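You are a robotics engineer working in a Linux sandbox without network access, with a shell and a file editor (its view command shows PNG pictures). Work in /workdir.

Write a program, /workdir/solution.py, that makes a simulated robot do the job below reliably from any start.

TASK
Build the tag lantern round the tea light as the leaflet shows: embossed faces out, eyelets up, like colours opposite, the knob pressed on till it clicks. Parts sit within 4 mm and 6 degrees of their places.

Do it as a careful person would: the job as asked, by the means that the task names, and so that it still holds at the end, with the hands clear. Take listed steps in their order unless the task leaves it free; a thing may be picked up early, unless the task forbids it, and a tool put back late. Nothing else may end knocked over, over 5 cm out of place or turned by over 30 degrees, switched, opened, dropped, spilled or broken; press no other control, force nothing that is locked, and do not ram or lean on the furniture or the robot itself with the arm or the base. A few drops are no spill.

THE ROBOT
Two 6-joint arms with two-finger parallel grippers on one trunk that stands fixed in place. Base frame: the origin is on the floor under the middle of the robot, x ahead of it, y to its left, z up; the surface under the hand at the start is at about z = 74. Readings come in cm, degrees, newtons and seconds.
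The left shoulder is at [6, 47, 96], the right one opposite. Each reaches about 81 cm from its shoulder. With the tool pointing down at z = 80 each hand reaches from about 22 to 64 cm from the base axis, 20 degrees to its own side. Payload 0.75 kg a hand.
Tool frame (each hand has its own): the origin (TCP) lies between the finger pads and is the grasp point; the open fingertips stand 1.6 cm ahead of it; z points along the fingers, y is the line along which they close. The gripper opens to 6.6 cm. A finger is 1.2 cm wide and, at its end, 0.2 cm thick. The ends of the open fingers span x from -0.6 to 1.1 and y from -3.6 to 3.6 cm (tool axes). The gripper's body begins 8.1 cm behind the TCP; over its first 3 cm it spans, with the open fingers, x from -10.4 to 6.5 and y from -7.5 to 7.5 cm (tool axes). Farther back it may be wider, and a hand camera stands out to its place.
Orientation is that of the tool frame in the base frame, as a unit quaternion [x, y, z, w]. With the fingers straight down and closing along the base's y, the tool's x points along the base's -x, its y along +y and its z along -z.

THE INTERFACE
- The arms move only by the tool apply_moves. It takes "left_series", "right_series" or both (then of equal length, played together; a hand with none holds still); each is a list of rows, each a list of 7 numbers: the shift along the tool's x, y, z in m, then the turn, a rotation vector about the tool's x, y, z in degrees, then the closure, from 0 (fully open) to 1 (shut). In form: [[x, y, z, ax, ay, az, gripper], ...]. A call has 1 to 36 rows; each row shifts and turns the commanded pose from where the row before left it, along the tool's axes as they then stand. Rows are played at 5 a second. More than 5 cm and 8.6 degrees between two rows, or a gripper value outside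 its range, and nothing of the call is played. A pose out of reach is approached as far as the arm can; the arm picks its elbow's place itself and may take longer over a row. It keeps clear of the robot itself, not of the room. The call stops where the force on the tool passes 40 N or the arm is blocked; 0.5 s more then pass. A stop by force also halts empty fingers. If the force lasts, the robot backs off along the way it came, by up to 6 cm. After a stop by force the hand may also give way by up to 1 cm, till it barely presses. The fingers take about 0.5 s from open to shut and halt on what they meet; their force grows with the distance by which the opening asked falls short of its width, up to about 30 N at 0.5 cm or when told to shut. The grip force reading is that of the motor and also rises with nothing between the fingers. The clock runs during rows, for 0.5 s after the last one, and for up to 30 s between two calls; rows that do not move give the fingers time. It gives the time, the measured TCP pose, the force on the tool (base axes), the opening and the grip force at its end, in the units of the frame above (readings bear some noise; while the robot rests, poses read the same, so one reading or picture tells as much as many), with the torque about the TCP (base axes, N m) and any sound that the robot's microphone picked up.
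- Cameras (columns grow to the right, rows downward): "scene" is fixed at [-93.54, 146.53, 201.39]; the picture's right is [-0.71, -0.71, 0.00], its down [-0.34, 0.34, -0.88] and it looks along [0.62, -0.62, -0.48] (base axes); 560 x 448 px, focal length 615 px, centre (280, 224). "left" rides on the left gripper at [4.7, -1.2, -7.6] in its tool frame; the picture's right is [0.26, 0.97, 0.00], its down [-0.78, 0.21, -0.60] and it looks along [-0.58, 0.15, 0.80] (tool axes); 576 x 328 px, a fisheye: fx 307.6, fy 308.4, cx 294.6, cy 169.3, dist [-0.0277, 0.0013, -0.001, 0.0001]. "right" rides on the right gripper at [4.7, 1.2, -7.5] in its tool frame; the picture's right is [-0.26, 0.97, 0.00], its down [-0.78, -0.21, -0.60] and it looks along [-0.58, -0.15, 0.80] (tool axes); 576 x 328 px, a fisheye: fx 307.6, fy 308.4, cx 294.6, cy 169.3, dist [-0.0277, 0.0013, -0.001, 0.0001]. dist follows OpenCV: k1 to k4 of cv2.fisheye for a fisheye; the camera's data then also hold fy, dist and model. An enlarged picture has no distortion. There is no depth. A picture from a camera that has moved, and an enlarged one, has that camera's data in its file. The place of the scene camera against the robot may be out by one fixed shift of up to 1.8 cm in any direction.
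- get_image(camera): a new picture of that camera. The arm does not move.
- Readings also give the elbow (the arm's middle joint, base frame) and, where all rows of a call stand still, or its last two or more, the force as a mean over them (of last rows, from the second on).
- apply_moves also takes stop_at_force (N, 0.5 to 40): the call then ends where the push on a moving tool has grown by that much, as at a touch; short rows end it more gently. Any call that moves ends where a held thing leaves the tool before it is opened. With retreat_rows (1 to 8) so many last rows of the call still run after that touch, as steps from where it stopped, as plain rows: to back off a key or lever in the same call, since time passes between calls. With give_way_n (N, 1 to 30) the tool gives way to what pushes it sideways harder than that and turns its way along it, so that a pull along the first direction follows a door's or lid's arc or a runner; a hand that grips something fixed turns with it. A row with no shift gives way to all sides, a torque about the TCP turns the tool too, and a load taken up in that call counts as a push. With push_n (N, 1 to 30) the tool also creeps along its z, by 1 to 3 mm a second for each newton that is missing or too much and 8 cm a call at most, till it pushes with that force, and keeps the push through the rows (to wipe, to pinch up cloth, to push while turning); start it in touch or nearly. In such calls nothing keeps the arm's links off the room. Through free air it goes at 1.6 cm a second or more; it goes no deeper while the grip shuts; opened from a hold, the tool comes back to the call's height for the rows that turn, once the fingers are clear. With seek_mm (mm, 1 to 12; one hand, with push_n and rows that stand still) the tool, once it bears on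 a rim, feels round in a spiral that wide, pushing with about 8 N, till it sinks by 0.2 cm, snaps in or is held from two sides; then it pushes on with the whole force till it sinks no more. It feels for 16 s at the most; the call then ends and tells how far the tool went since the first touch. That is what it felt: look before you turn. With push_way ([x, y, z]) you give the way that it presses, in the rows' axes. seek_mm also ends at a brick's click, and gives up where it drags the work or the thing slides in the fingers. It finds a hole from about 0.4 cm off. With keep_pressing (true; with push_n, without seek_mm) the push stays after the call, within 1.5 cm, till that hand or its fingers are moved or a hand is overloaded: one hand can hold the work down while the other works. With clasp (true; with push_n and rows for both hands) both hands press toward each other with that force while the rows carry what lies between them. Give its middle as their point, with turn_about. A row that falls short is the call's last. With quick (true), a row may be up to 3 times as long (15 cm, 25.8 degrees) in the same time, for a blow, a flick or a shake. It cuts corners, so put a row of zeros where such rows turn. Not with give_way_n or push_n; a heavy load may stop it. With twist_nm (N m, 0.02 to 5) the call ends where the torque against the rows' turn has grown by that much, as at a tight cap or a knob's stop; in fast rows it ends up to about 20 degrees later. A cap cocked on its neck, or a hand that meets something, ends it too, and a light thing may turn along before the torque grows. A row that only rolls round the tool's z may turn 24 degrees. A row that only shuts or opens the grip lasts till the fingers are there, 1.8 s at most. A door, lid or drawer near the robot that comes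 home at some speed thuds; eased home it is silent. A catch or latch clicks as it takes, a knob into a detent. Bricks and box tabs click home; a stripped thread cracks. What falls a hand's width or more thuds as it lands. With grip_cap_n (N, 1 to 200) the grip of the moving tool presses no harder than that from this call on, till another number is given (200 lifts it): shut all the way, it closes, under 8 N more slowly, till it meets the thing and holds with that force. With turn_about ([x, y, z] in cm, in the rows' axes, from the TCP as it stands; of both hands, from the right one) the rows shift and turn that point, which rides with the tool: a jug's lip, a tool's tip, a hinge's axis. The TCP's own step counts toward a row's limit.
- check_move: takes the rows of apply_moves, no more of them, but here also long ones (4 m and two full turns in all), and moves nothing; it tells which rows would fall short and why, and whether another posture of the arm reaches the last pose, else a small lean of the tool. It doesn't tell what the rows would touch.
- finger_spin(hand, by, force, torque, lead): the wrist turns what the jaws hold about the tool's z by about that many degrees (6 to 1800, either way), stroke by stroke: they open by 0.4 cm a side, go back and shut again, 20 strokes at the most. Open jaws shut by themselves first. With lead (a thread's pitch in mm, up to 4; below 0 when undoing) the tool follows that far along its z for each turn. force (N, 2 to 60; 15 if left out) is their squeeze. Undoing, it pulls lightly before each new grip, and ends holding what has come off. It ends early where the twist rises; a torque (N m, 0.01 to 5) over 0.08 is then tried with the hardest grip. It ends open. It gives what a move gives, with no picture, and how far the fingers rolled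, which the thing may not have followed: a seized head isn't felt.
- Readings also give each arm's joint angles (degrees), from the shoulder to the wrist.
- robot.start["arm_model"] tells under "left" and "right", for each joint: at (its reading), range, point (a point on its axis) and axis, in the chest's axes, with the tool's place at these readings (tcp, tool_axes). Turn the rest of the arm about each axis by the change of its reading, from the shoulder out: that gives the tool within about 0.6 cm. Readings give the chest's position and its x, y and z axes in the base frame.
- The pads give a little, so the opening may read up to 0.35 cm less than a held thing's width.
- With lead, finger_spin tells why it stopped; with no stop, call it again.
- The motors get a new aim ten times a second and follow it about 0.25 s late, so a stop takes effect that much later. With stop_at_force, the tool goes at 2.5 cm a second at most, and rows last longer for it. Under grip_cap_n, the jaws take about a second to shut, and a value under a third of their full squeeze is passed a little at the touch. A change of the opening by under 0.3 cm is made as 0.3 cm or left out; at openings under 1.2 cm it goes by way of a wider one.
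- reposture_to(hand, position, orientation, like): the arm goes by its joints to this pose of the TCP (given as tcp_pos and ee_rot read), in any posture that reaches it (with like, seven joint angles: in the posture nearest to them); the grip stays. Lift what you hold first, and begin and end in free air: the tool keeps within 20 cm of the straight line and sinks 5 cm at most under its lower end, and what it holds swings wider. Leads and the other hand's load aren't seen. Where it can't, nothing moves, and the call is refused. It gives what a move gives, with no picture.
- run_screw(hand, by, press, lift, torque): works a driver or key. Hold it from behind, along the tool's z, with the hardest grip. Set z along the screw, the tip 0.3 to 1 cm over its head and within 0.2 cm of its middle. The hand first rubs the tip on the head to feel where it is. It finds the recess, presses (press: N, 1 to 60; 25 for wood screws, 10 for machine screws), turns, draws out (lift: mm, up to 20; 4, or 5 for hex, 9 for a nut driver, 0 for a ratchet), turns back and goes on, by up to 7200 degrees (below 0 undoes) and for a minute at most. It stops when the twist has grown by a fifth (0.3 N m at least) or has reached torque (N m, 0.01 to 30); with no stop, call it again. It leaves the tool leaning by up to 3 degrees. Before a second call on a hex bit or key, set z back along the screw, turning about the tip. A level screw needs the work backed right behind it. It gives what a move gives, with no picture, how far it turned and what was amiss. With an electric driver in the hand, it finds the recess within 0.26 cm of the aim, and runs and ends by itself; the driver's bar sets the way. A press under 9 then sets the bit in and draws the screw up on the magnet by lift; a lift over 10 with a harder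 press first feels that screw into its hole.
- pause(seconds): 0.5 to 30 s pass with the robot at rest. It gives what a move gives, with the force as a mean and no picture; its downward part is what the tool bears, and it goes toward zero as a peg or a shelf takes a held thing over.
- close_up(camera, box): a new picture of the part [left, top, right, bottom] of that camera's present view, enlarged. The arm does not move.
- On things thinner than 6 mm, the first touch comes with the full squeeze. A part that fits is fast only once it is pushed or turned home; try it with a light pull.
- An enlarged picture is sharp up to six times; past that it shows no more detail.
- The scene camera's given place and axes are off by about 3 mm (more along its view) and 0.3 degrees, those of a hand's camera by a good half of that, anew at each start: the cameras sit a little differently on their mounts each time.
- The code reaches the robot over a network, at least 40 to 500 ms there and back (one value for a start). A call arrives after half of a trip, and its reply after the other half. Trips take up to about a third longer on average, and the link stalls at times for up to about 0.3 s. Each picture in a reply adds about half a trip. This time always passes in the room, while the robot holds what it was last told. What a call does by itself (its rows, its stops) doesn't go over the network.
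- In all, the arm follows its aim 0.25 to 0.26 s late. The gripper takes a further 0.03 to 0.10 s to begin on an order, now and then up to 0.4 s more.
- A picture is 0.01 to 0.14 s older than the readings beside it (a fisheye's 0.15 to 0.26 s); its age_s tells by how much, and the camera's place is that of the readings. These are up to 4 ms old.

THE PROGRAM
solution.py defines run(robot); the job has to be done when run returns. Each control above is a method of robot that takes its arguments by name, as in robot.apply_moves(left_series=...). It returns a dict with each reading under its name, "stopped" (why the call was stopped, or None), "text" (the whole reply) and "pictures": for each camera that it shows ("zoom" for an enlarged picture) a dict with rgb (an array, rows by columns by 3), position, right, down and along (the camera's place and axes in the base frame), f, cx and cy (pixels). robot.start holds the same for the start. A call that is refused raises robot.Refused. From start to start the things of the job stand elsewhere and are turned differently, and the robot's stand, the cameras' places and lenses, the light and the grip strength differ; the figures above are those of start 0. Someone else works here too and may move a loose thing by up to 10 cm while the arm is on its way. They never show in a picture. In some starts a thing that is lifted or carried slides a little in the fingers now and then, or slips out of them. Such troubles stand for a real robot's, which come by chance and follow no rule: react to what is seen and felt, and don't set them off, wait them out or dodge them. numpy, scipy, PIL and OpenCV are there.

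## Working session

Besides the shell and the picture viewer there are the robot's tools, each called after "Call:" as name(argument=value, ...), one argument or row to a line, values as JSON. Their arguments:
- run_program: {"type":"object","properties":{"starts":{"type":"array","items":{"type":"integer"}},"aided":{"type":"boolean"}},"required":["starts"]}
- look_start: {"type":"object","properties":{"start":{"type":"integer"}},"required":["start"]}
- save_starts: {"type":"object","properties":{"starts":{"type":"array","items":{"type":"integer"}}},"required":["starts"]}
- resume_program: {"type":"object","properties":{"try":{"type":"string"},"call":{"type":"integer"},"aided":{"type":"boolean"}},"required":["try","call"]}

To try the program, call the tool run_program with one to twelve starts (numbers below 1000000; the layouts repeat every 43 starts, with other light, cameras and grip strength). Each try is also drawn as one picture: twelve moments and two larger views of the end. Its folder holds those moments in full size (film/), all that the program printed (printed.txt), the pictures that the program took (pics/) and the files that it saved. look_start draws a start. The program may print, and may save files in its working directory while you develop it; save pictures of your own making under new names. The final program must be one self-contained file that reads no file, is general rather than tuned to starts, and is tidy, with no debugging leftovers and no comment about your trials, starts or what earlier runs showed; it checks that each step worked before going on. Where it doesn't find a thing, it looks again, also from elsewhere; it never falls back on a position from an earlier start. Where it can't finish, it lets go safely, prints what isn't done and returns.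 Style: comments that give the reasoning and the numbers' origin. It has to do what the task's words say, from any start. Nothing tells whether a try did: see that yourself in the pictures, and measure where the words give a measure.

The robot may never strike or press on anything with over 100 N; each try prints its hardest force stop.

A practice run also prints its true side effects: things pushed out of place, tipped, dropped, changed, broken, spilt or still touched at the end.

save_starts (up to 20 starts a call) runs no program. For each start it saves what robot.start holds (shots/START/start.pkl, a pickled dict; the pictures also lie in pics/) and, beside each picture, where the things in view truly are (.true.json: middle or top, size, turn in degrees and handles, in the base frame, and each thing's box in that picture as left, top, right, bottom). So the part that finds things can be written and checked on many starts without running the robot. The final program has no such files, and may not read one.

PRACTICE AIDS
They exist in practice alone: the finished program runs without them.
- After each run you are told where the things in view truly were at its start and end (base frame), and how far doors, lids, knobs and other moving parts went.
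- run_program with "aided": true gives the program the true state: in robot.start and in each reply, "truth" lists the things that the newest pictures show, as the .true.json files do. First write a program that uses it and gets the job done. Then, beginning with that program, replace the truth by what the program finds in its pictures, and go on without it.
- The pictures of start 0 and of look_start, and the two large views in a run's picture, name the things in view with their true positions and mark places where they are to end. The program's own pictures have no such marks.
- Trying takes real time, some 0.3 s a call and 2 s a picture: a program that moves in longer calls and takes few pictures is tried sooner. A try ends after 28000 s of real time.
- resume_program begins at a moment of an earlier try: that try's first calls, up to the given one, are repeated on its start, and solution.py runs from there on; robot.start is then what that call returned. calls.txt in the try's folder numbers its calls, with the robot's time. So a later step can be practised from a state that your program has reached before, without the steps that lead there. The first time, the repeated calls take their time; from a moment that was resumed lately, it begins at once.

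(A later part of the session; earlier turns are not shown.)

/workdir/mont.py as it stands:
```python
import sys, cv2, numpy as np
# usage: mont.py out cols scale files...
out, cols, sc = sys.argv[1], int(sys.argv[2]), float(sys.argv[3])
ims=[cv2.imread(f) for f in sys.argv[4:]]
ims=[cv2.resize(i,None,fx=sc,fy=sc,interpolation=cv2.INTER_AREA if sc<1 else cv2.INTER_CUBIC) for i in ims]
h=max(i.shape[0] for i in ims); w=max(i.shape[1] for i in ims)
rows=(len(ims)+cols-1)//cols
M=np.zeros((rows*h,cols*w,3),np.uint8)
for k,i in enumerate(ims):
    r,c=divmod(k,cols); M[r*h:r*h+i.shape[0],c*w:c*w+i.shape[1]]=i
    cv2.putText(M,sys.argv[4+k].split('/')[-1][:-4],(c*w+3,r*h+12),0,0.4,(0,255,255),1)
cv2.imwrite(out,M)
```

Call:
run_program(
  starts=[304,312,345,346,349,351,354,357,359,362,365,368],
  aided=true,
)

```text
start 304: the program ran to its end; ended at 1276 s after 706 calls; force stops 0; side effects: none; picture: runs/046_start304/film.png
truly, at the start (base frame, cm): lantern foot middle [49.8, -6.7, 75.1], turned 95.0 degrees; battery tea light middle [48.3, 18.5, 76.6], turned 117.0 degrees; grooved post middle [54.1, 34.1, 81.5], turned -76.0 degrees; grooved post middle [55.5, 28.3, 81.5], turned -76.0 degrees; grooved post middle [56.9, 22.5, 81.5], turned -76.0 degrees; grooved post middle [58.3, 16.6, 81.5], turned -76.0 degrees; pink pierced tag middle [48.8, -22.1, 80.2], turned -88.0 degrees; teal pierced tag middle [49.2, -33.1, 80.2], turned -88.0 degrees; pink pierced tag middle [55.2, -32.9, 80.2], turned -88.0 degrees; teal pierced tag middle [54.8, -21.9, 80.2], turned -88.0 degrees; lantern top frame middle [38.5, 35.4, 75.4], turned -70.0 degrees; copper roof middle [30.8, -33.3, 77.2], turned -139.0 degrees; roof knob middle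 [40.9, -31.8, 75.9], turned -100.0 degrees; lantern tag board middle [45.0, -27.7, 75.5], turned -88.0 degrees; lantern post board middle [48.0, 23.4, 75.1], turned -76.0 degrees
truly, at the end (base frame, cm): lantern foot middle [35.0, -5.5, 75.1], turned 100.0 degrees; grooved post middle [31.4, -2.9, 81.3], turned -170.0 degrees; grooved post middle [37.6, -1.8, 81.3], turned -170.0 degrees; grooved post middle [32.5, -9.2, 81.3], turned -170.0 degrees; grooved post middle [38.7, -8.0, 81.3], turned -170.0 degrees; teal pierced tag middle [35.7, -8.5, 81.6], turned 10.0 degrees; pink pierced tag middle [32.0, -6.1, 81.6], turned -80.0 degrees; teal pierced tag middle [34.5, -2.4, 81.6], turned -170.0 degrees; lantern top frame middle [35.1, -5.5, 87.7], turned 10.0 degrees; copper roof middle [35.1, -5.4, 90.0], turned -80.0 degrees; roof knob middle [35.1, -5.4, 92.9], turned -64.0 degrees; lantern tag board middle [44.9, -27.7, 75.5], turned -88.0 degrees; lantern post board middle [47.5, 23.3, 75.1], turned -76.0 degrees

start 312: the program ran to its end; ended at 1272 s after 764 calls; force stops 0; side effects: none; picture: runs/046_start312/film.png
truly, at the start (base frame, cm): lantern foot middle [51.2, -3.2, 75.1], turned -156.0 degrees; battery tea light middle [48.5, 17.7, 76.6], turned -167.0 degrees; grooved post middle [55.3, 29.7, 81.5], turned -94.0 degrees; grooved post middle [54.8, 23.8, 81.5], turned -94.0 degrees; grooved post middle [54.3, 17.8, 81.5], turned -94.0 degrees; grooved post middle [53.9, 11.8, 81.5], turned -94.0 degrees; pink pierced tag middle [48.4, -27.8, 80.2], turned -88.0 degrees; teal pierced tag middle [48.8, -38.8, 80.2], turned -88.0 degrees; pink pierced tag middle [54.8, -38.6, 80.2], turned -88.0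 degrees; teal pierced tag middle [54.4, -27.6, 80.2], turned -88.0 degrees; lantern top frame middle [45.9, 32.0, 75.8], turned -20.0 degrees; copper roof middle [35.4, -19.6, 77.2], turned 76.0 degrees; roof knob middle [44.7, -42.3, 75.9], turned 135.0 degrees; lantern tag board middle [44.6, -33.5, 75.5], turned -88.0 degrees; inking leaflet middle [68.1, 86.0, 85.3], turned -90.0 degrees; lantern leaflet middle [79.1, -7.4, 87.3], turned -101.0 degrees
truly, at the end (base frame, cm): lantern foot middle [35.2, -5.7, 75.1], turned -169.0 degrees; grooved post middle [31.5, -3.2, 81.3], turned -169.0 degrees; grooved post middle [37.7, -2.0, 81.3], turned -169.0 degrees; grooved post middle [32.7, -9.4, 81.3], turned -169.0 degrees; grooved post middle [38.9, -8.2, 81.3], turned -170.0 degrees; teal pierced tag middle [35.8, -8.9, 81.6], turned 10.0 degrees; pink pierced tag middle [32.2, -6.3, 81.6], turned -80.0 degrees; teal pierced tag middle [34.7, -2.7, 81.6], turned -170.0 degrees; lantern top frame middle [35.2, -5.7, 87.7], turned 10.0 degrees; copper roof middle [35.2, -5.7, 90.0], turned 11.0 degrees; roof knob middle [35.2, -5.7, 92.9], turned 169.0 degrees; lantern tag board middle [44.4, -33.5, 75.5], turned -88.0 degrees; lantern post board middle [45.9, 21.5, 75.1], turned -95.0 degrees

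start 345: the program ran to its end; ended at 1229 s after 688 calls; force stops 0; side effects: none; picture: runs/046_start345/film.png
truly, at the start (base frame, cm): lantern foot middle [50.5, 1.0, 75.1], turned -37.0 degrees; battery tea light middle [51.9, 12.1, 76.3], turned 124.0 degrees; grooved post middle [63.2, 34.3, 81.5], turned -96.0 degrees; grooved post middle [62.6, 28.4, 81.5], turned -96.0 degrees; grooved post middle [62.0, 22.4, 81.5], turned -96.0 degrees; grooved post middle [61.5, 16.4, 81.5], turned -96.0 degrees; pink pierced tag middle [54.0, -23.0, 80.2], turned -90.0 degrees; teal pierced tag middle [54.0, -34.0, 80.2], turned -90.0 degrees; pink pierced tag middle [60.0, -34.0, 80.2], turned -90.0 degrees; teal pierced tag middle [60.0, -23.0, 80.2], turned -90.0 degrees; lantern top frame middle [48.7, 34.2, 76.1], turned 45.0 degrees; copper roof middle [47.6, -16.9, 77.5], turned -84.0 degrees; roof knob middle [47.5, -43.1, 75.1], turned 136.0 degrees; lantern tag board middle [50.0, -28.5, 75.5], turned -90.0 degrees
truly, at the end (base frame, cm): lantern foot middle [36.7, -6.3, 75.1], turned -78.0 degrees; grooved post middle [33.0, -3.8, 81.3], turned -168.0 degrees; grooved post middle [39.2, -2.5, 81.3], turned -168.0 degrees; grooved post middle [34.3, -10.0, 81.3], turned -168.0 degrees; grooved post middle [40.5, -8.7, 81.3], turned -168.0 degrees; teal pierced tag middle [37.3, -9.4, 81.6], turned 12.0 degrees; pink pierced tag middle [33.7, -6.9, 81.6], turned -78.0 degrees; teal pierced tag middle [36.2, -3.2, 81.6], turned -168.0 degrees; lantern top frame middle [36.8, -6.3, 87.7], turned -79.0 degrees; copper roof middle [36.8, -6.4, 90.0], turned -79.0 degrees; roof knob middle [36.8, -6.4, 92.9], turned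 -37.0 degrees; lantern tag board middle [49.8, -28.5, 75.5], turned -90.0 degrees; lantern post board middle [53.6, 26.2, 75.1], turned -95.0 degrees

start 346: the program ran to its end; ended at 1134 s after 734 calls; force stops 0; side effects: none; picture: runs/046_start346/film.png
truly, at the start (base frame, cm): lantern foot middle [51.3, 2.6, 75.1], turned -148.0 degrees; battery tea light middle [39.8, 12.5, 76.3], turned 160.0 degrees; grooved post middle [53.5, 35.5, 81.5], turned -90.0 degrees; grooved post middle [53.5, 29.5, 81.5], turned -90.0 degrees; grooved post middle [53.5, 23.5, 81.5], turned -90.0 degrees; grooved post middle [53.5, 17.5, 81.5], turned -90.0 degrees; pink pierced tag middle [48.7, -20.9, 80.2], turned -85.0 degrees; teal pierced tag middle [49.7, -31.8, 80.2], turned -85.0 degrees; pink pierced tag middle [55.7, -31.3, 80.2], turned -85.0 degrees; teal pierced tag middle [54.7, -20.4, 80.2], turned -85.0 degrees; lantern top frame middle [46.8, 29.5, 75.8], turned -88.0 degrees; copper roof middle [34.1, -16.1, 77.5], turned -107.0 degrees; roof knob middle [44.0, -43.1, 75.1], turned 13.0 degrees; lantern tag board middle [45.2, -26.7, 75.5], turned -85.0 degrees; lantern post board middle [45.0, 26.5, 75.1], turned -90.0 degrees
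truly, at the end (base frame, cm): lantern foot middle [35.7, -6.3, 75.1], turned -170.0 degrees; grooved post middle [32.0, -3.8, 81.3], turned -170.0 degrees; grooved post middle [38.3, -2.7, 81.3], turned -170.0 degrees; grooved post middle [33.2, -10.0, 81.3], turned -169.0 degrees; grooved post middle [39.4, -8.8, 81.3], turned -169.0 degrees; teal pierced tag middle [36.3, -9.4, 81.6], turned 10.0 degrees; pink pierced tag middle [32.6, -6.9, 81.6], turned -80.0 degrees; teal pierced tag middle [35.2, -3.3, 81.6], turned -169.0 degrees; lantern top frame middle [35.8, -6.3, 87.7], turned -170.0 degrees; copper roof middle [35.8, -6.4, 90.0], turned -170.0 degrees; roof knob middle [35.8, -6.4, 92.9], turned 111.0 degrees; lantern tag board middle [45.0, -26.7, 75.5], turned -85.0 degrees; lantern post board middle [44.7, 26.4, 75.1], turned -90.0 degrees
knob: the foot isn't where it should be; trying again

start 349: the program ran to its end; ended at 1453 s after 746 calls; force stops 0; side effects: none; picture: runs/046_start349/film.png
truly, at the start (base frame, cm): lantern foot middle [55.5, -6.5, 75.1], turned 133.0 degrees; battery tea light middle [50.5, 10.0, 76.6], turned -52.0 degrees; grooved post middle [60.8, 28.2, 81.5], turned -89.0 degrees; grooved post middle [60.9, 22.2, 81.5], turned -89.0 degrees; grooved post middle [60.9, 16.2, 81.5], turned -89.0 degrees; grooved post middle [61.0, 10.2, 81.5], turned -89.0 degrees; pink pierced tag middle [54.3, -25.6, 80.2], turned -88.0 degrees; teal pierced tag middle [54.7, -36.6, 80.2], turned -88.0 degrees; pink pierced tag middle [60.7, -36.4, 80.2], turned -88.0 degrees; teal pierced tag middle [60.3, -25.4, 80.2], turned -88.0 degrees; lantern top frame middle [49.1, 28.1, 76.0], turned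 152.0 degrees; copper roof middle [37.0, -41.5, 77.3], turned -67.0 degrees; roof knob middle [46.4, -35.5, 75.9], turned 127.0 degrees; lantern tag board middle [50.5, -31.3, 75.5], turned -88.0 degrees; inking leaflet middle [73.1, 86.0, 85.3], turned -90.0 degrees
truly, at the end (base frame, cm): lantern foot middle [38.1, -7.1, 75.1], turned 100.0 degrees; battery tea light middle [38.2, -7.3, 77.5], turned -41.0 degrees; grooved post middle [34.5, -4.6, 81.3], turned -170.0 degrees; grooved post middle [40.7, -3.5, 81.3], turned -170.0 degrees; grooved post middle [35.6, -10.8, 81.3], turned -170.0 degrees; grooved post middle [41.8, -9.7, 81.3], turned -170.0 degrees; teal pierced tag middle [38.7, -10.3, 81.6], turned 10.0 degrees; pink pierced tag middle [35.0, -7.7, 81.6], turned -80.0 degrees; teal pierced tag middle [37.6, -4.0, 81.6], turned -170.0 degrees; lantern top frame middle [38.1, -7.2, 87.7], turned 100.0 degrees; copper roof middle [38.2, -7.2, 90.0], turned -80.0 degrees; roof knob middle [38.2, -7.2, 92.9], turned 166.0 degrees; lantern tag board middle [50.1, -31.3, 75.5], turned -88.0 degrees; lantern post board middle [52.2, 19.2, 75.1], turned -90.0 degrees

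start 351: the program ran to its end; ended at 1604 s after 796 calls; force stops 0; side effects: none; picture: runs/046_start351/film.png
truly, at the start (base frame, cm): lantern foot middle [34.9, -2.2, 75.1], turned 35.0 degrees; battery tea light middle [47.2, 12.2, 76.3], turned -179.0 degrees; grooved post middle [48.5, 35.5, 81.5], turned -90.0 degrees; grooved post middle [48.5, 29.5, 81.5], turned -90.0 degrees; grooved post middle [48.5, 23.5, 81.5], turned -90.0 degrees; grooved post middle [48.5, 17.5, 81.5], turned -90.0 degrees; pink pierced tag middle [42.7, -21.2, 80.2], turned -86.0 degrees; teal pierced tag middle [43.4, -32.2, 80.2], turned -86.0 degrees; pink pierced tag middle [49.4, -31.8, 80.2], turned -86.0 degrees; teal pierced tag middle [48.7, -20.8, 80.2], turned -86.0 degrees; lantern top frame middle [41.2, 39.7, 75.5], turned 94.0 degrees; copper roof middle [33.6, -16.3, 77.5], turned 112.0 degrees; roof knob middle [35.1, -29.4, 75.9], turned 141.0 degrees; lantern tag board middle [39.1, -27.0, 75.5], turned -86.0 degrees; lantern post board middle [40.0, 26.5, 75.1], turned -90.0 degrees; lantern leaflet middle [71.4, -2.6, 87.3], turned -76.0 degrees
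truly, at the end (base frame, cm): lantern foot middle [34.5, -5.9, 75.1], turned 9.0 degrees; grooved post middle [30.9, -3.3, 81.3], turned 9.0 degrees; grooved post middle [37.1, -2.3, 81.3], turned -171.0 degrees; grooved post middle [31.9, -9.5, 81.3], turned -171.0 degrees; grooved post middle [38.1, -8.5, 81.3], turned -171.0 degrees; teal pierced tag middle [35.0, -9.1, 81.6], turned 9.0 degrees; pink pierced tag middle [31.4, -6.4, 81.6], turned -81.0 degrees; lantern top frame middle [34.5, -5.9, 87.7], turned 9.0 degrees; copper roof middle [34.6, -6.0, 90.0], turned -171.0 degrees; roof knob middle [34.6, -6.0, 92.9], turned -178.0 degrees; lantern post board middle [39.6, 26.5, 75.1], turned -90.0 degrees; lantern tag board middle [38.8, -27.0, 75.5], turned -86.0 degrees

start 354: the program ran to its end; ended at 1355 s after 769 calls; force stops 0; side effects: none; picture: runs/046_start354/film.png
truly, at the start (base frame, cm): lantern foot middle [38.7, -4.3, 75.1], turned 88.0 degrees; battery tea light middle [45.5, 23.1, 76.6], turned 59.0 degrees; grooved post middle [56.0, 34.8, 81.5], turned -86.0 degrees; grooved post middle [56.4, 28.8, 81.5], turned -86.0 degrees; grooved post middle [56.8, 22.8, 81.5], turned -86.0 degrees; grooved post middle [57.2, 16.9, 81.5], turned -86.0 degrees; pink pierced tag middle [49.0, -23.0, 80.2], turned -90.0 degrees; teal pierced tag middle [49.0, -34.0, 80.2], turned -90.0 degrees; pink pierced tag middle [55.0, -34.0, 80.2], turned -90.0 degrees; teal pierced tag middle [55.0, -23.0, 80.2], turned -90.0 degrees; lantern top frame middle [42.4, 37.7, 75.6], turned -155.0 degrees; copper roof middle [33.8, -32.2, 77.5], turned -159.0 degrees; roof knob middle [42.0, -48.1, 75.0], turned -8.0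 degrees; lantern tag board middle [45.0, -28.5, 75.5], turned -90.0 degrees
truly, at the end (base frame, cm): lantern foot middle [36.4, -5.6, 75.1], turned 100.0 degrees; grooved post middle [32.8, -3.0, 81.3], turned -170.0 degrees; grooved post middle [39.0, -2.0, 81.3], turned -170.0 degrees; grooved post middle [33.8, -9.3, 81.3], turned -170.0 degrees; grooved post middle [40.1, -8.2, 81.3], turned -170.0 degrees; teal pierced tag middle [37.0, -8.7, 81.6], turned 10.0 degrees; pink pierced tag middle [33.3, -6.1, 81.6], turned -80.0 degrees; teal pierced tag middle [35.9, -2.5, 81.6], turned -170.0 degrees; lantern top frame middle [36.5, -5.6, 87.7], turned 10.0 degrees; copper roof middle [36.5, -5.6, 90.0], turned -171.0 degrees; roof knob middle [36.5, -5.6, 92.9], turned 17.0 degrees; lantern tag board middle [44.5, -28.5, 75.5], turned -90.0 degrees; lantern post board middle [47.8, 25.3, 75.1], turned -86.0 degrees

start 357: the program ran to its end; ended at 328 s after 137 calls; force stops 0; side effects: none; picture: runs/046_start357/film.png
truly, at the start (base frame, cm): lantern foot middle [51.8, -7.7, 75.1], turned 50.0 degrees; battery tea light middle [30.7, 28.4, 76.4], turned 61.0 degrees; grooved post middle [53.0, 26.4, 81.5], turned -91.0 degrees; grooved post middle [52.9, 20.4, 81.5], turned -91.0 degrees; grooved post middle [52.8, 14.4, 81.5], turned -91.0 degrees; grooved post middle [52.7, 8.4, 81.5], turned -91.0 degrees; pink pierced tag middle [48.4, -27.7, 80.2], turned -91.0 degrees; teal pierced tag middle [48.3, -38.7, 80.2], turned -91.0 degrees; pink pierced tag middle [54.3, -38.8, 80.2], turned -91.0 degrees; teal pierced tag middle [54.4, -27.8, 80.2], turned -91.0 degrees; lantern top frame middle [43.3,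 28.0, 75.9], turned 51.0 degrees; copper roof middle [32.8, -32.6, 77.5], turned 88.0 degrees; roof knob middle [40.2, -41.3, 75.9], turned 143.0 degrees; lantern tag board middle [44.4, -33.2, 75.5], turned -91.0 degrees; lantern post board middle [44.3, 17.5, 75.1], turned -91.0 degrees
truly, at the end (base frame, cm): lantern foot middle [51.8, -7.7, 75.1], turned 50.0 degrees; battery tea light middle [30.7, 28.4, 76.4], turned 61.0 degrees; grooved post middle [53.0, 26.4, 81.5], turned -91.0 degrees; grooved post middle [52.9, 20.4, 81.5], turned -91.0 degrees; grooved post middle [52.8, 14.4, 81.5], turned -91.0 degrees; grooved post middle [52.7, 8.4, 81.5], turned -91.0 degrees; pink pierced tag middle [48.4, -27.7, 80.2], turned -91.0 degrees; teal pierced tag middle [48.3, -38.7, 80.2], turned -91.0 degrees; pink pierced tag middle [54.3, -38.8, 80.2], turned -91.0 degrees; teal pierced tag middle [54.4, -27.8, 80.2], turned -91.0 degrees; lantern top frame middle [43.3, 28.0, 75.9], turned 51.0 degrees; copper roof middle [32.8, -32.6, 77.5], turned 88.0 degrees; roof knob middle [40.2, -41.3, 75.9], turned 143.0 degrees; lantern tag board middle [44.4, -33.2, 75.5], turned -91.0 degrees; lantern post board middle [44.3, 17.5, 75.1], turned -91.0 degrees; lantern leaflet middle [77.3, -4.2, 87.3], turned -101.0 degrees

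start 359: the program ran to its end; ended at 1189 s after 724 calls; force stops 0; side effects: none; picture: runs/046_start359/film.png
truly, at the start (base frame, cm): lantern foot middle [42.8, -1.9, 75.1], turned 110.0 degrees; battery tea light middle [47.6, 21.7, 76.6], turned 59.0 degrees; grooved post middle [55.3, 34.9, 81.5], turned -90.0 degrees; grooved post middle [55.3, 28.9, 81.5], turned -90.0 degrees; grooved post middle [55.3, 22.9, 81.5], turned -90.0 degrees; grooved post middle [55.3, 16.9, 81.5], turned -90.0 degrees; pink pierced tag middle [49.2, -22.9, 80.2], turned -90.0 degrees; teal pierced tag middle [49.2, -33.9, 80.2], turned -90.0 degrees; pink pierced tag middle [55.2, -33.9, 80.2], turned -90.0 degrees; teal pierced tag middle [55.2, -22.9, 80.2], turned -90.0 degrees; lantern top frame middle [46.9, 34.0, 76.0], turned 142.0 degrees; copper roof middle [30.8, -25.9, 77.1], turned -52.0 degrees; roof knob middle [46.2, -35.0, 75.9], turned -63.0 degrees; lantern tag board middle [45.2, -28.4, 75.5], turned -90.0 degrees
truly, at the end (base frame, cm): lantern foot middle [34.9, -5.6, 75.1], turned 100.0 degrees; grooved post middle [31.2, -3.0, 81.3], turned -170.0 degrees; grooved post middle [37.5, -1.9, 81.3], turned -170.0 degrees; grooved post middle [32.3, -9.2, 81.3], turned -170.0 degrees; grooved post middle [38.5, -8.1, 81.3], turned -170.0 degrees; teal pierced tag middle [35.5, -8.6, 81.6], turned 10.0 degrees; pink pierced tag middle [31.8, -6.0, 81.6], turned -80.0 degrees; lantern top frame middle [34.9, -5.5, 87.7], turned 100.0 degrees; copper roof middle [34.8, -5.6, 90.0], turned -80.0 degrees; roof knob middle [34.8, -5.6, 92.9], turned 4.0 degrees; lantern tag board middle [44.6, -28.5, 75.5], turned -90.0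 degrees; lantern post board middle [46.8, 25.9, 75.1], turned -90.0 degrees

start 362: the program ran to its end; ended at 1472 s after 831 calls; force stops 0; side effects: none; picture: runs/046_start362/film.png
truly, at the start (base frame, cm): lantern foot middle [46.9, 0.3, 75.1], turned 99.0 degrees; battery tea light middle [58.5, 35.3, 76.3], turned -61.0 degrees; grooved post middle [57.4, 30.1, 81.5], turned -103.0 degrees; grooved post middle [56.0, 24.2, 81.5], turned -103.0 degrees; grooved post middle [54.6, 18.4, 81.5], turned -103.0 degrees; grooved post middle [53.2, 12.6, 81.5], turned -103.0 degrees; pink pierced tag middle [48.5, -22.2, 80.2], turned -82.0 degrees; teal pierced tag middle [49.9, -33.1, 80.2], turned -82.0 degrees; pink pierced tag middle [55.9, -32.3, 80.2], turned -82.0 degrees; teal pierced tag middle [54.4, -21.4, 80.2], turned -82.0 degrees; lantern top frame middle [41.1, 28.4, 75.8], turned -35.0 degrees; copper roof middle [35.9, -41.8, 77.4], turned 94.0 degrees; roof knob middle [42.3, -35.2, 75.9], turned 56.0 degrees; lantern tag board middle [45.3, -28.1, 75.5], turned -82.0 degrees; inking leaflet middle [68.1, 91.0, 85.3], turned -90.0 degrees
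truly, at the end (base frame, cm): lantern foot middle [34.8, -6.0, 75.1], turned 99.0 degrees; battery tea light middle [34.8, -6.1, 77.5], turned -93.0 degrees; grooved post middle [31.1, -3.4, 81.3], turned -171.0 degrees; grooved post middle [37.4, -2.4, 81.3], turned -171.0 degrees; grooved post middle [32.1, -9.6, 81.3], turned -171.0 degrees; grooved post middle [38.4, -8.6, 81.3], turned -171.0 degrees; teal pierced tag middle [35.3, -9.1, 81.6], turned 9.0 degrees; pink pierced tag middle [31.6, -6.5, 81.6], turned -81.0 degrees; teal pierced tag middle [34.3, -2.9, 81.6], turned -171.0 degrees; lantern top frame middle [34.8, -6.0, 87.7], turned 9.0 degrees; copper roof middle [34.8, -6.1, 90.0], turned -171.0 degrees; roof knob middle [34.8, -6.1, 92.9], turned 125.0 degrees; lantern tag board middle [45.1, -28.2, 75.5], turned -82.0 degrees; lantern post board middle [46.6, 23.4, 75.1], turned -103.0 degrees

start 365: the program ran to its end; ended at 1286 s after 731 calls; force stops 0; side effects: none; picture: runs/046_start365/film.png
truly, at the start (base frame, cm): lantern foot middle [45.7, -6.9, 75.1], turned 159.0 degrees; battery tea light middle [45.9, 23.6, 76.6], turned -82.0 degrees; grooved post middle [54.9, 34.9, 81.5], turned -86.0 degrees; grooved post middle [55.3, 28.9, 81.5], turned -86.0 degrees; grooved post middle [55.7, 23.0, 81.5], turned -86.0 degrees; grooved post middle [56.2, 17.0, 81.5], turned -86.0 degrees; pink pierced tag middle [49.0, -23.0, 80.2], turned -90.0 degrees; teal pierced tag middle [49.0, -34.0, 80.2], turned -90.0 degrees; pink pierced tag middle [55.0, -34.0, 80.2], turned -90.0 degrees; teal pierced tag middle [55.0, -23.0, 80.2], turned -90.0 degrees; lantern top frame middle [40.6, 34.8, 76.1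], turned -21.0 degrees; copper roof middle [31.6, -42.8, 77.1], turned 80.0 degrees; roof knob middle [39.7, -30.8, 75.9], turned -98.0 degrees; lantern tag board middle [45.0, -28.5, 75.5], turned -90.0 degrees; inking leaflet middle [68.0, 91.0, 85.3], turned -90.0 degrees
truly, at the end (base frame, cm): lantern foot middle [34.9, -5.8, 75.1], turned -171.0 degrees; grooved post middle [31.3, -3.1, 81.3], turned -171.0 degrees; grooved post middle [37.5, -2.1, 81.3], turned -171.0 degrees; grooved post middle [32.3, -9.4, 81.3], turned -170.0 degrees; grooved post middle [38.5, -8.4, 81.3], turned -171.0 degrees; teal pierced tag middle [35.3, -8.8, 81.6], turned 10.0 degrees; pink pierced tag middle [31.8, -6.3, 81.6], turned -81.0 degrees; teal pierced tag middle [34.3, -2.6, 81.6], turned -171.0 degrees; lantern top frame middle [34.9, -5.7, 87.7], turned -170.0 degrees; copper roof middle [35.0, -5.8, 90.0], turned 100.0 degrees; roof knob middle [35.0, -5.8, 92.9], turned -118.0 degrees; lantern tag board middle [44.7, -28.5, 75.5], turned -90.0 degrees; lantern post board middle [46.8, 25.4, 75.1], turned -86.0 degrees
knob: the knob isn't where it should be; trying again

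start 368: the program ran to its end; ended at 1216 s after 706 calls; force stops 0; side effects: none; picture: runs/046_start368/film.png
truly, at the start (base frame, cm): lantern foot middle [53.0, -3.6, 75.1], turned -58.0 degrees; battery tea light middle [44.2, 11.2, 76.6], turned -148.0 degrees; grooved post middle [61.0, 29.2, 81.5], turned -85.0 degrees; grooved post middle [61.5, 23.2, 81.5], turned -85.0 degrees; grooved post middle [62.0, 17.2, 81.5], turned -85.0 degrees; grooved post middle [62.5, 11.3, 81.5], turned -85.0 degrees; pink pierced tag middle [51.9, -27.6, 80.2], turned -76.0 degrees; teal pierced tag middle [54.6, -38.3, 80.2], turned -76.0 degrees; pink pierced tag middle [60.4, -36.8, 80.2], turned -76.0 degrees; teal pierced tag middle [57.8, -26.1, 80.2], turned -76.0 degrees; lantern top frame middle [50.5, 26.7, 76.1], turned -103.0 degrees; copper roof middle [37.3, -25.4, 77.5], turned 131.0 degrees; roof knob middle [47.8, -37.8, 75.9], turned 166.0 degrees; lantern tag board middle [49.4, -33.9, 75.5], turned -76.0 degrees
truly, at the end (base frame, cm): lantern foot middle [36.2, -6.5, 75.1], turned -79.0 degrees; grooved post middle [32.5, -4.0, 81.3], turned -168.0 degrees; grooved post middle [38.7, -2.8, 81.3], turned -168.0 degrees; grooved post middle [33.7, -10.2, 81.3], turned -169.0 degrees; grooved post middle [39.9, -9.0, 81.3], turned -168.0 degrees; pink pierced tag middle [35.6, -3.4, 81.6], turned -169.0 degrees; pink pierced tag middle [36.9, -9.6, 81.6], turned 11.0 degrees; teal pierced tag middle [33.2, -7.1, 81.6], turned -79.0 degrees; lantern top frame middle [36.3, -6.5, 87.7], turned 101.0 degrees; copper roof middle [36.4, -6.6, 90.0], turned 101.0 degrees; roof knob middle [36.4, -6.6, 92.9], turned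 -151.0 degrees; lantern tag board middle [49.3, -33.9, 75.5], turned -76.0 degrees; lantern post board middle [52.9, 19.6, 75.1], turned -85.0 degrees
```

```bash
cd /workdir; cut -c1-230 runs/046_start357/log.txt | tail -52; ls runs/046_start357/*.jpg | tail -32 | xargs -n1 basename | tr '\n' ' '
```

```text
  16   14s   examine foot [52.  -6.5] share 0.96
  19   17s   examine foot [52. -8.] share 0.92
  22   20s   examine foot [51.5 -8. ] share 0.96
  22   21s offsets [-2.02 -0.22  0.01  5.35  1.32 -2.56] [ 0.57  0.28  0.02 -2.22  0.7   1.21] misfit 1.3 foot at [51.54 -7.94 75.1 ] yaw 50 tilt 0.0 | err [-0.26 -0.24  0.  ] yaw 0 true tilt 0
  43   39s board [0.97, 0.84, 0.94, 0.9] post at [52.31  8.11 81.51] yaw 179 tilt 0.0 | err [-0.39 -0.29  0.01] yaw 0 true tilt 0 post at [52.56 26.11 81.51] yaw 179 tilt 0.0 | err [-0.44 -0.29  0.01] yaw 0 true tilt 0
  46   42s board [0.68, 0.84, 0.64, 0.59] tag at [ 48.12 -38.95  80.2 ] yaw 180 tilt 0.0 | err [-0.18 -0.25  0.  ] yaw 1 true tilt 90 tag at [ 54.2  -27.99  80.2 ] yaw 180 tilt 0.0 | err [-0.2  -0.19  0.  ] yaw 1 true tilt 90
  49   46s   examine frame [42.5 27.5] share 0.89
  51   49s inspect True [  0.92 520.  ] frame at [43.02 27.69 75.89] yaw 51 tilt 5.0 | err [-0.28 -0.31 -0.01] yaw -0 true tilt 5
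  54   53s   examine tea light [31. 28.] share 0.92
  56   56s inspect False [  0.47 124.  ] tea light at [30.61 28.13 76.33] yaw 5 tilt 22.4 | err [-0.09 -0.27 -0.07] yaw 34 true tilt 28
  60   60s   examine tea light [ 34.5 -21.5] share 0.15
  60   60s inspect False [ 0.15 65.  ] tea light at [ 32.9  -21.71  76.4 ] yaw -2 tilt 20.3 | err [  2.2  -50.11  -0.  ] yaw 27 true tilt 28
  63   63s   examine tea light [46.5  6. ] share 0.16
  63   63s inspect False [ 0.16 61.  ] tea light at [45.99  6.95 76.46] yaw 0 tilt 20.1 | err [ 15.29 -21.45   0.06] yaw 29 true tilt 28
  75   74s   examine tea light [ 43.5 -21.5] share 0.15
  75   74s inspect False [ 0.15 66.  ] tea light at [ 43.65 -21.53  77.  ] yaw 0 tilt 24.7 | err [ 12.95 -49.93   0.6 ] yaw 29 true tilt 28
  78   77s   examine tea light [47. 21.] share 0.05
  78   77s inspect False [ 0.05 59.  ] tea light at [46.52 21.62 76.92] yaw -2 tilt 19.9 | err [15.82 -6.78  0.52] yaw 27 true tilt 28
  81   81s   examine tea light [54.   5.5] share 0.42
  81   81s inspect False [ 0.42 44.  ] tea light at [54.97  6.13 76.39] yaw -4 tilt 31.3 | err [ 24.27 -22.27  -0.01] yaw 25 true tilt 28
  93   94s   examine tea light [ 54.5 -22.5] share 0.27
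  93   94s inspect False [ 0.27 55.  ] tea light at [ 54.32 -23.06  76.89] yaw 3 tilt 22.5 | err [ 23.62 -51.46   0.49] yaw 32 true tilt 28
  96   97s   examine tea light [36.   5.5] share 0.06
  96   97s inspect False [ 0.06 71.  ] tea light at [35.32  6.45 76.75] yaw 2 tilt 20.9 | err [  4.62 -21.95   0.35] yaw 31 true tilt 28
  99  102s   examine tea light [ 49.5 -22.5] share 0.20
  99  102s inspect False [ 0.2 51. ] tea light at [ 49.03 -23.31  76.6 ] yaw -0 tilt 22.7 | err [ 18.33 -51.71   0.2 ] yaw 29 true tilt 28
 111  114s   examine tea light [38.  8.] share 0.18
 111  114s inspect False [ 0.18 67.  ] tea light at [36.88  7.49 76.93] yaw 1 tilt 24.5 | err [  6.18 -20.91   0.53] yaw 30 true tilt 28
 114  116s   examine tea light [55.  28.5] share 0.36
 114  116s inspect False [ 0.36 45.  ] tea light at [55.49 28.06 76.18] yaw 4 tilt 32.5 | err [24.79 -0.34 -0.22] yaw 33 true tilt 28
 118  121s   examine tea light [ 40.5 -21.5] share 0.12
 118  121s inspect False [ 0.12 65.  ] tea light at [ 40.31 -21.45  76.87] yaw 0 tilt 26.5 | err [  9.61 -49.85   0.47] yaw 29 true tilt 28
 131  133s   examine tea light [42.  6.] share 0.06
 131  133s inspect False [ 0.06 70.  ] tea light at [42.21  6.3  76.71] yaw -0 tilt 19.4 | err [ 11.51 -22.1    0.31] yaw 29 true tilt 28
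 134  136s   examine tea light [ 46.5 -22. ] share 0.19
 134  136s inspect False [ 0.19 57.  ] tea light at [ 46.37 -23.38  76.36] yaw -0 tilt 26.9 | err [ 15.67 -51.78  -0.04] yaw 29 true tilt 28
 137  138s   examine tea light [ 54.5 -33.5] share 0.23
 137  138s inspect False [ 0.23 50.  ] tea light at [ 54.15 -34.15  76.87] yaw 2 tilt 20.3 | err [ 23.45 -62.55   0.47] yaw 31 true tilt 28
 137  138s Traceback (most recent call last):
  File "solution.py", line 5, in run
    c=Builder(robot); c.build(); c.clear_hands(); log('ALL DONE')
                      ~~~~~~~^^
  File "/workdir/src/p70_build.py", line 39, in build
    self.survey()
    ~~~~~~~~~~~^^
  File "/workdir/src/p55_survey.py", line 96, in survey
    self.find(self.left, self.tea_light, left)
    ~~~~~~~~~^^^^^^^^^^^^^^^^^^^^^^^^^^^^^^^^^
  File "/workdir/src/p55_survey.py", line 252, in find
    raise Trouble(f"the {part.name} is nowhere to be seen")
load.Trouble: the tea light is nowhere to be seen

v0060_015_ex_tealight.jpg v0060_016_in_tealight.jpg v0063_017_ex_tealight.jpg v0063_018_in_tealight.jpg v0072_019_over.jpg v0075_020_ex_tealight.jpg v0075_021_in_tealight.jpg v0078_022_ex_tealight.jpg v0078_023_in_tealight.jpg v0081_024_ex_tealight.jpg v0081_025_in_tealight.jpg v0090_026_over.jpg v0093_027_ex_tealight.jpg v0093_028_in_tealight.jpg v0096_029_ex_tealight.jpg v0096_030_in_tealight.jpg v0099_031_ex_tealight.jpg v0099_032_in_tealight.jpg v0108_033_over.jpg v0111_034_ex_tealight.jpg v0111_035_in_tealight.jpg v0114_036_ex_tealight.jpg v0114_037_in_tealight.jpg v0118_038_ex_tealight.jpg v0118_039_in_tealight.jpg v0128_040_over.jpg v0131_041_ex_tealight.jpg v0131_042_in_tealight.jpg v0134_043_ex_tealight.jpg v0134_044_in_tealight.jpg v0137_045_ex_tealight.jpg v0137_046_in_tealight.jpg 
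```

```bash
cd /workdir; python mont.py j.png 1 0.75 runs/046_start357/v0056*in_tea*.jpg runs/046_start357/v0031*over.jpg runs/046_start357/v0072*over.jpg; grep -h "inspect True.*tea light" runs/04*/log.txt | awk '{print $5,$6,$NF}' | sort -n | head -8 | tr '\n' ';'
```

```text
[ 0.57 28;[ 0.72 26;[ 0.76 0;[ 0.77 0;[ 0.77 24;[ 0.78 0;[ 0.78 19;[ 0.79 0;
```

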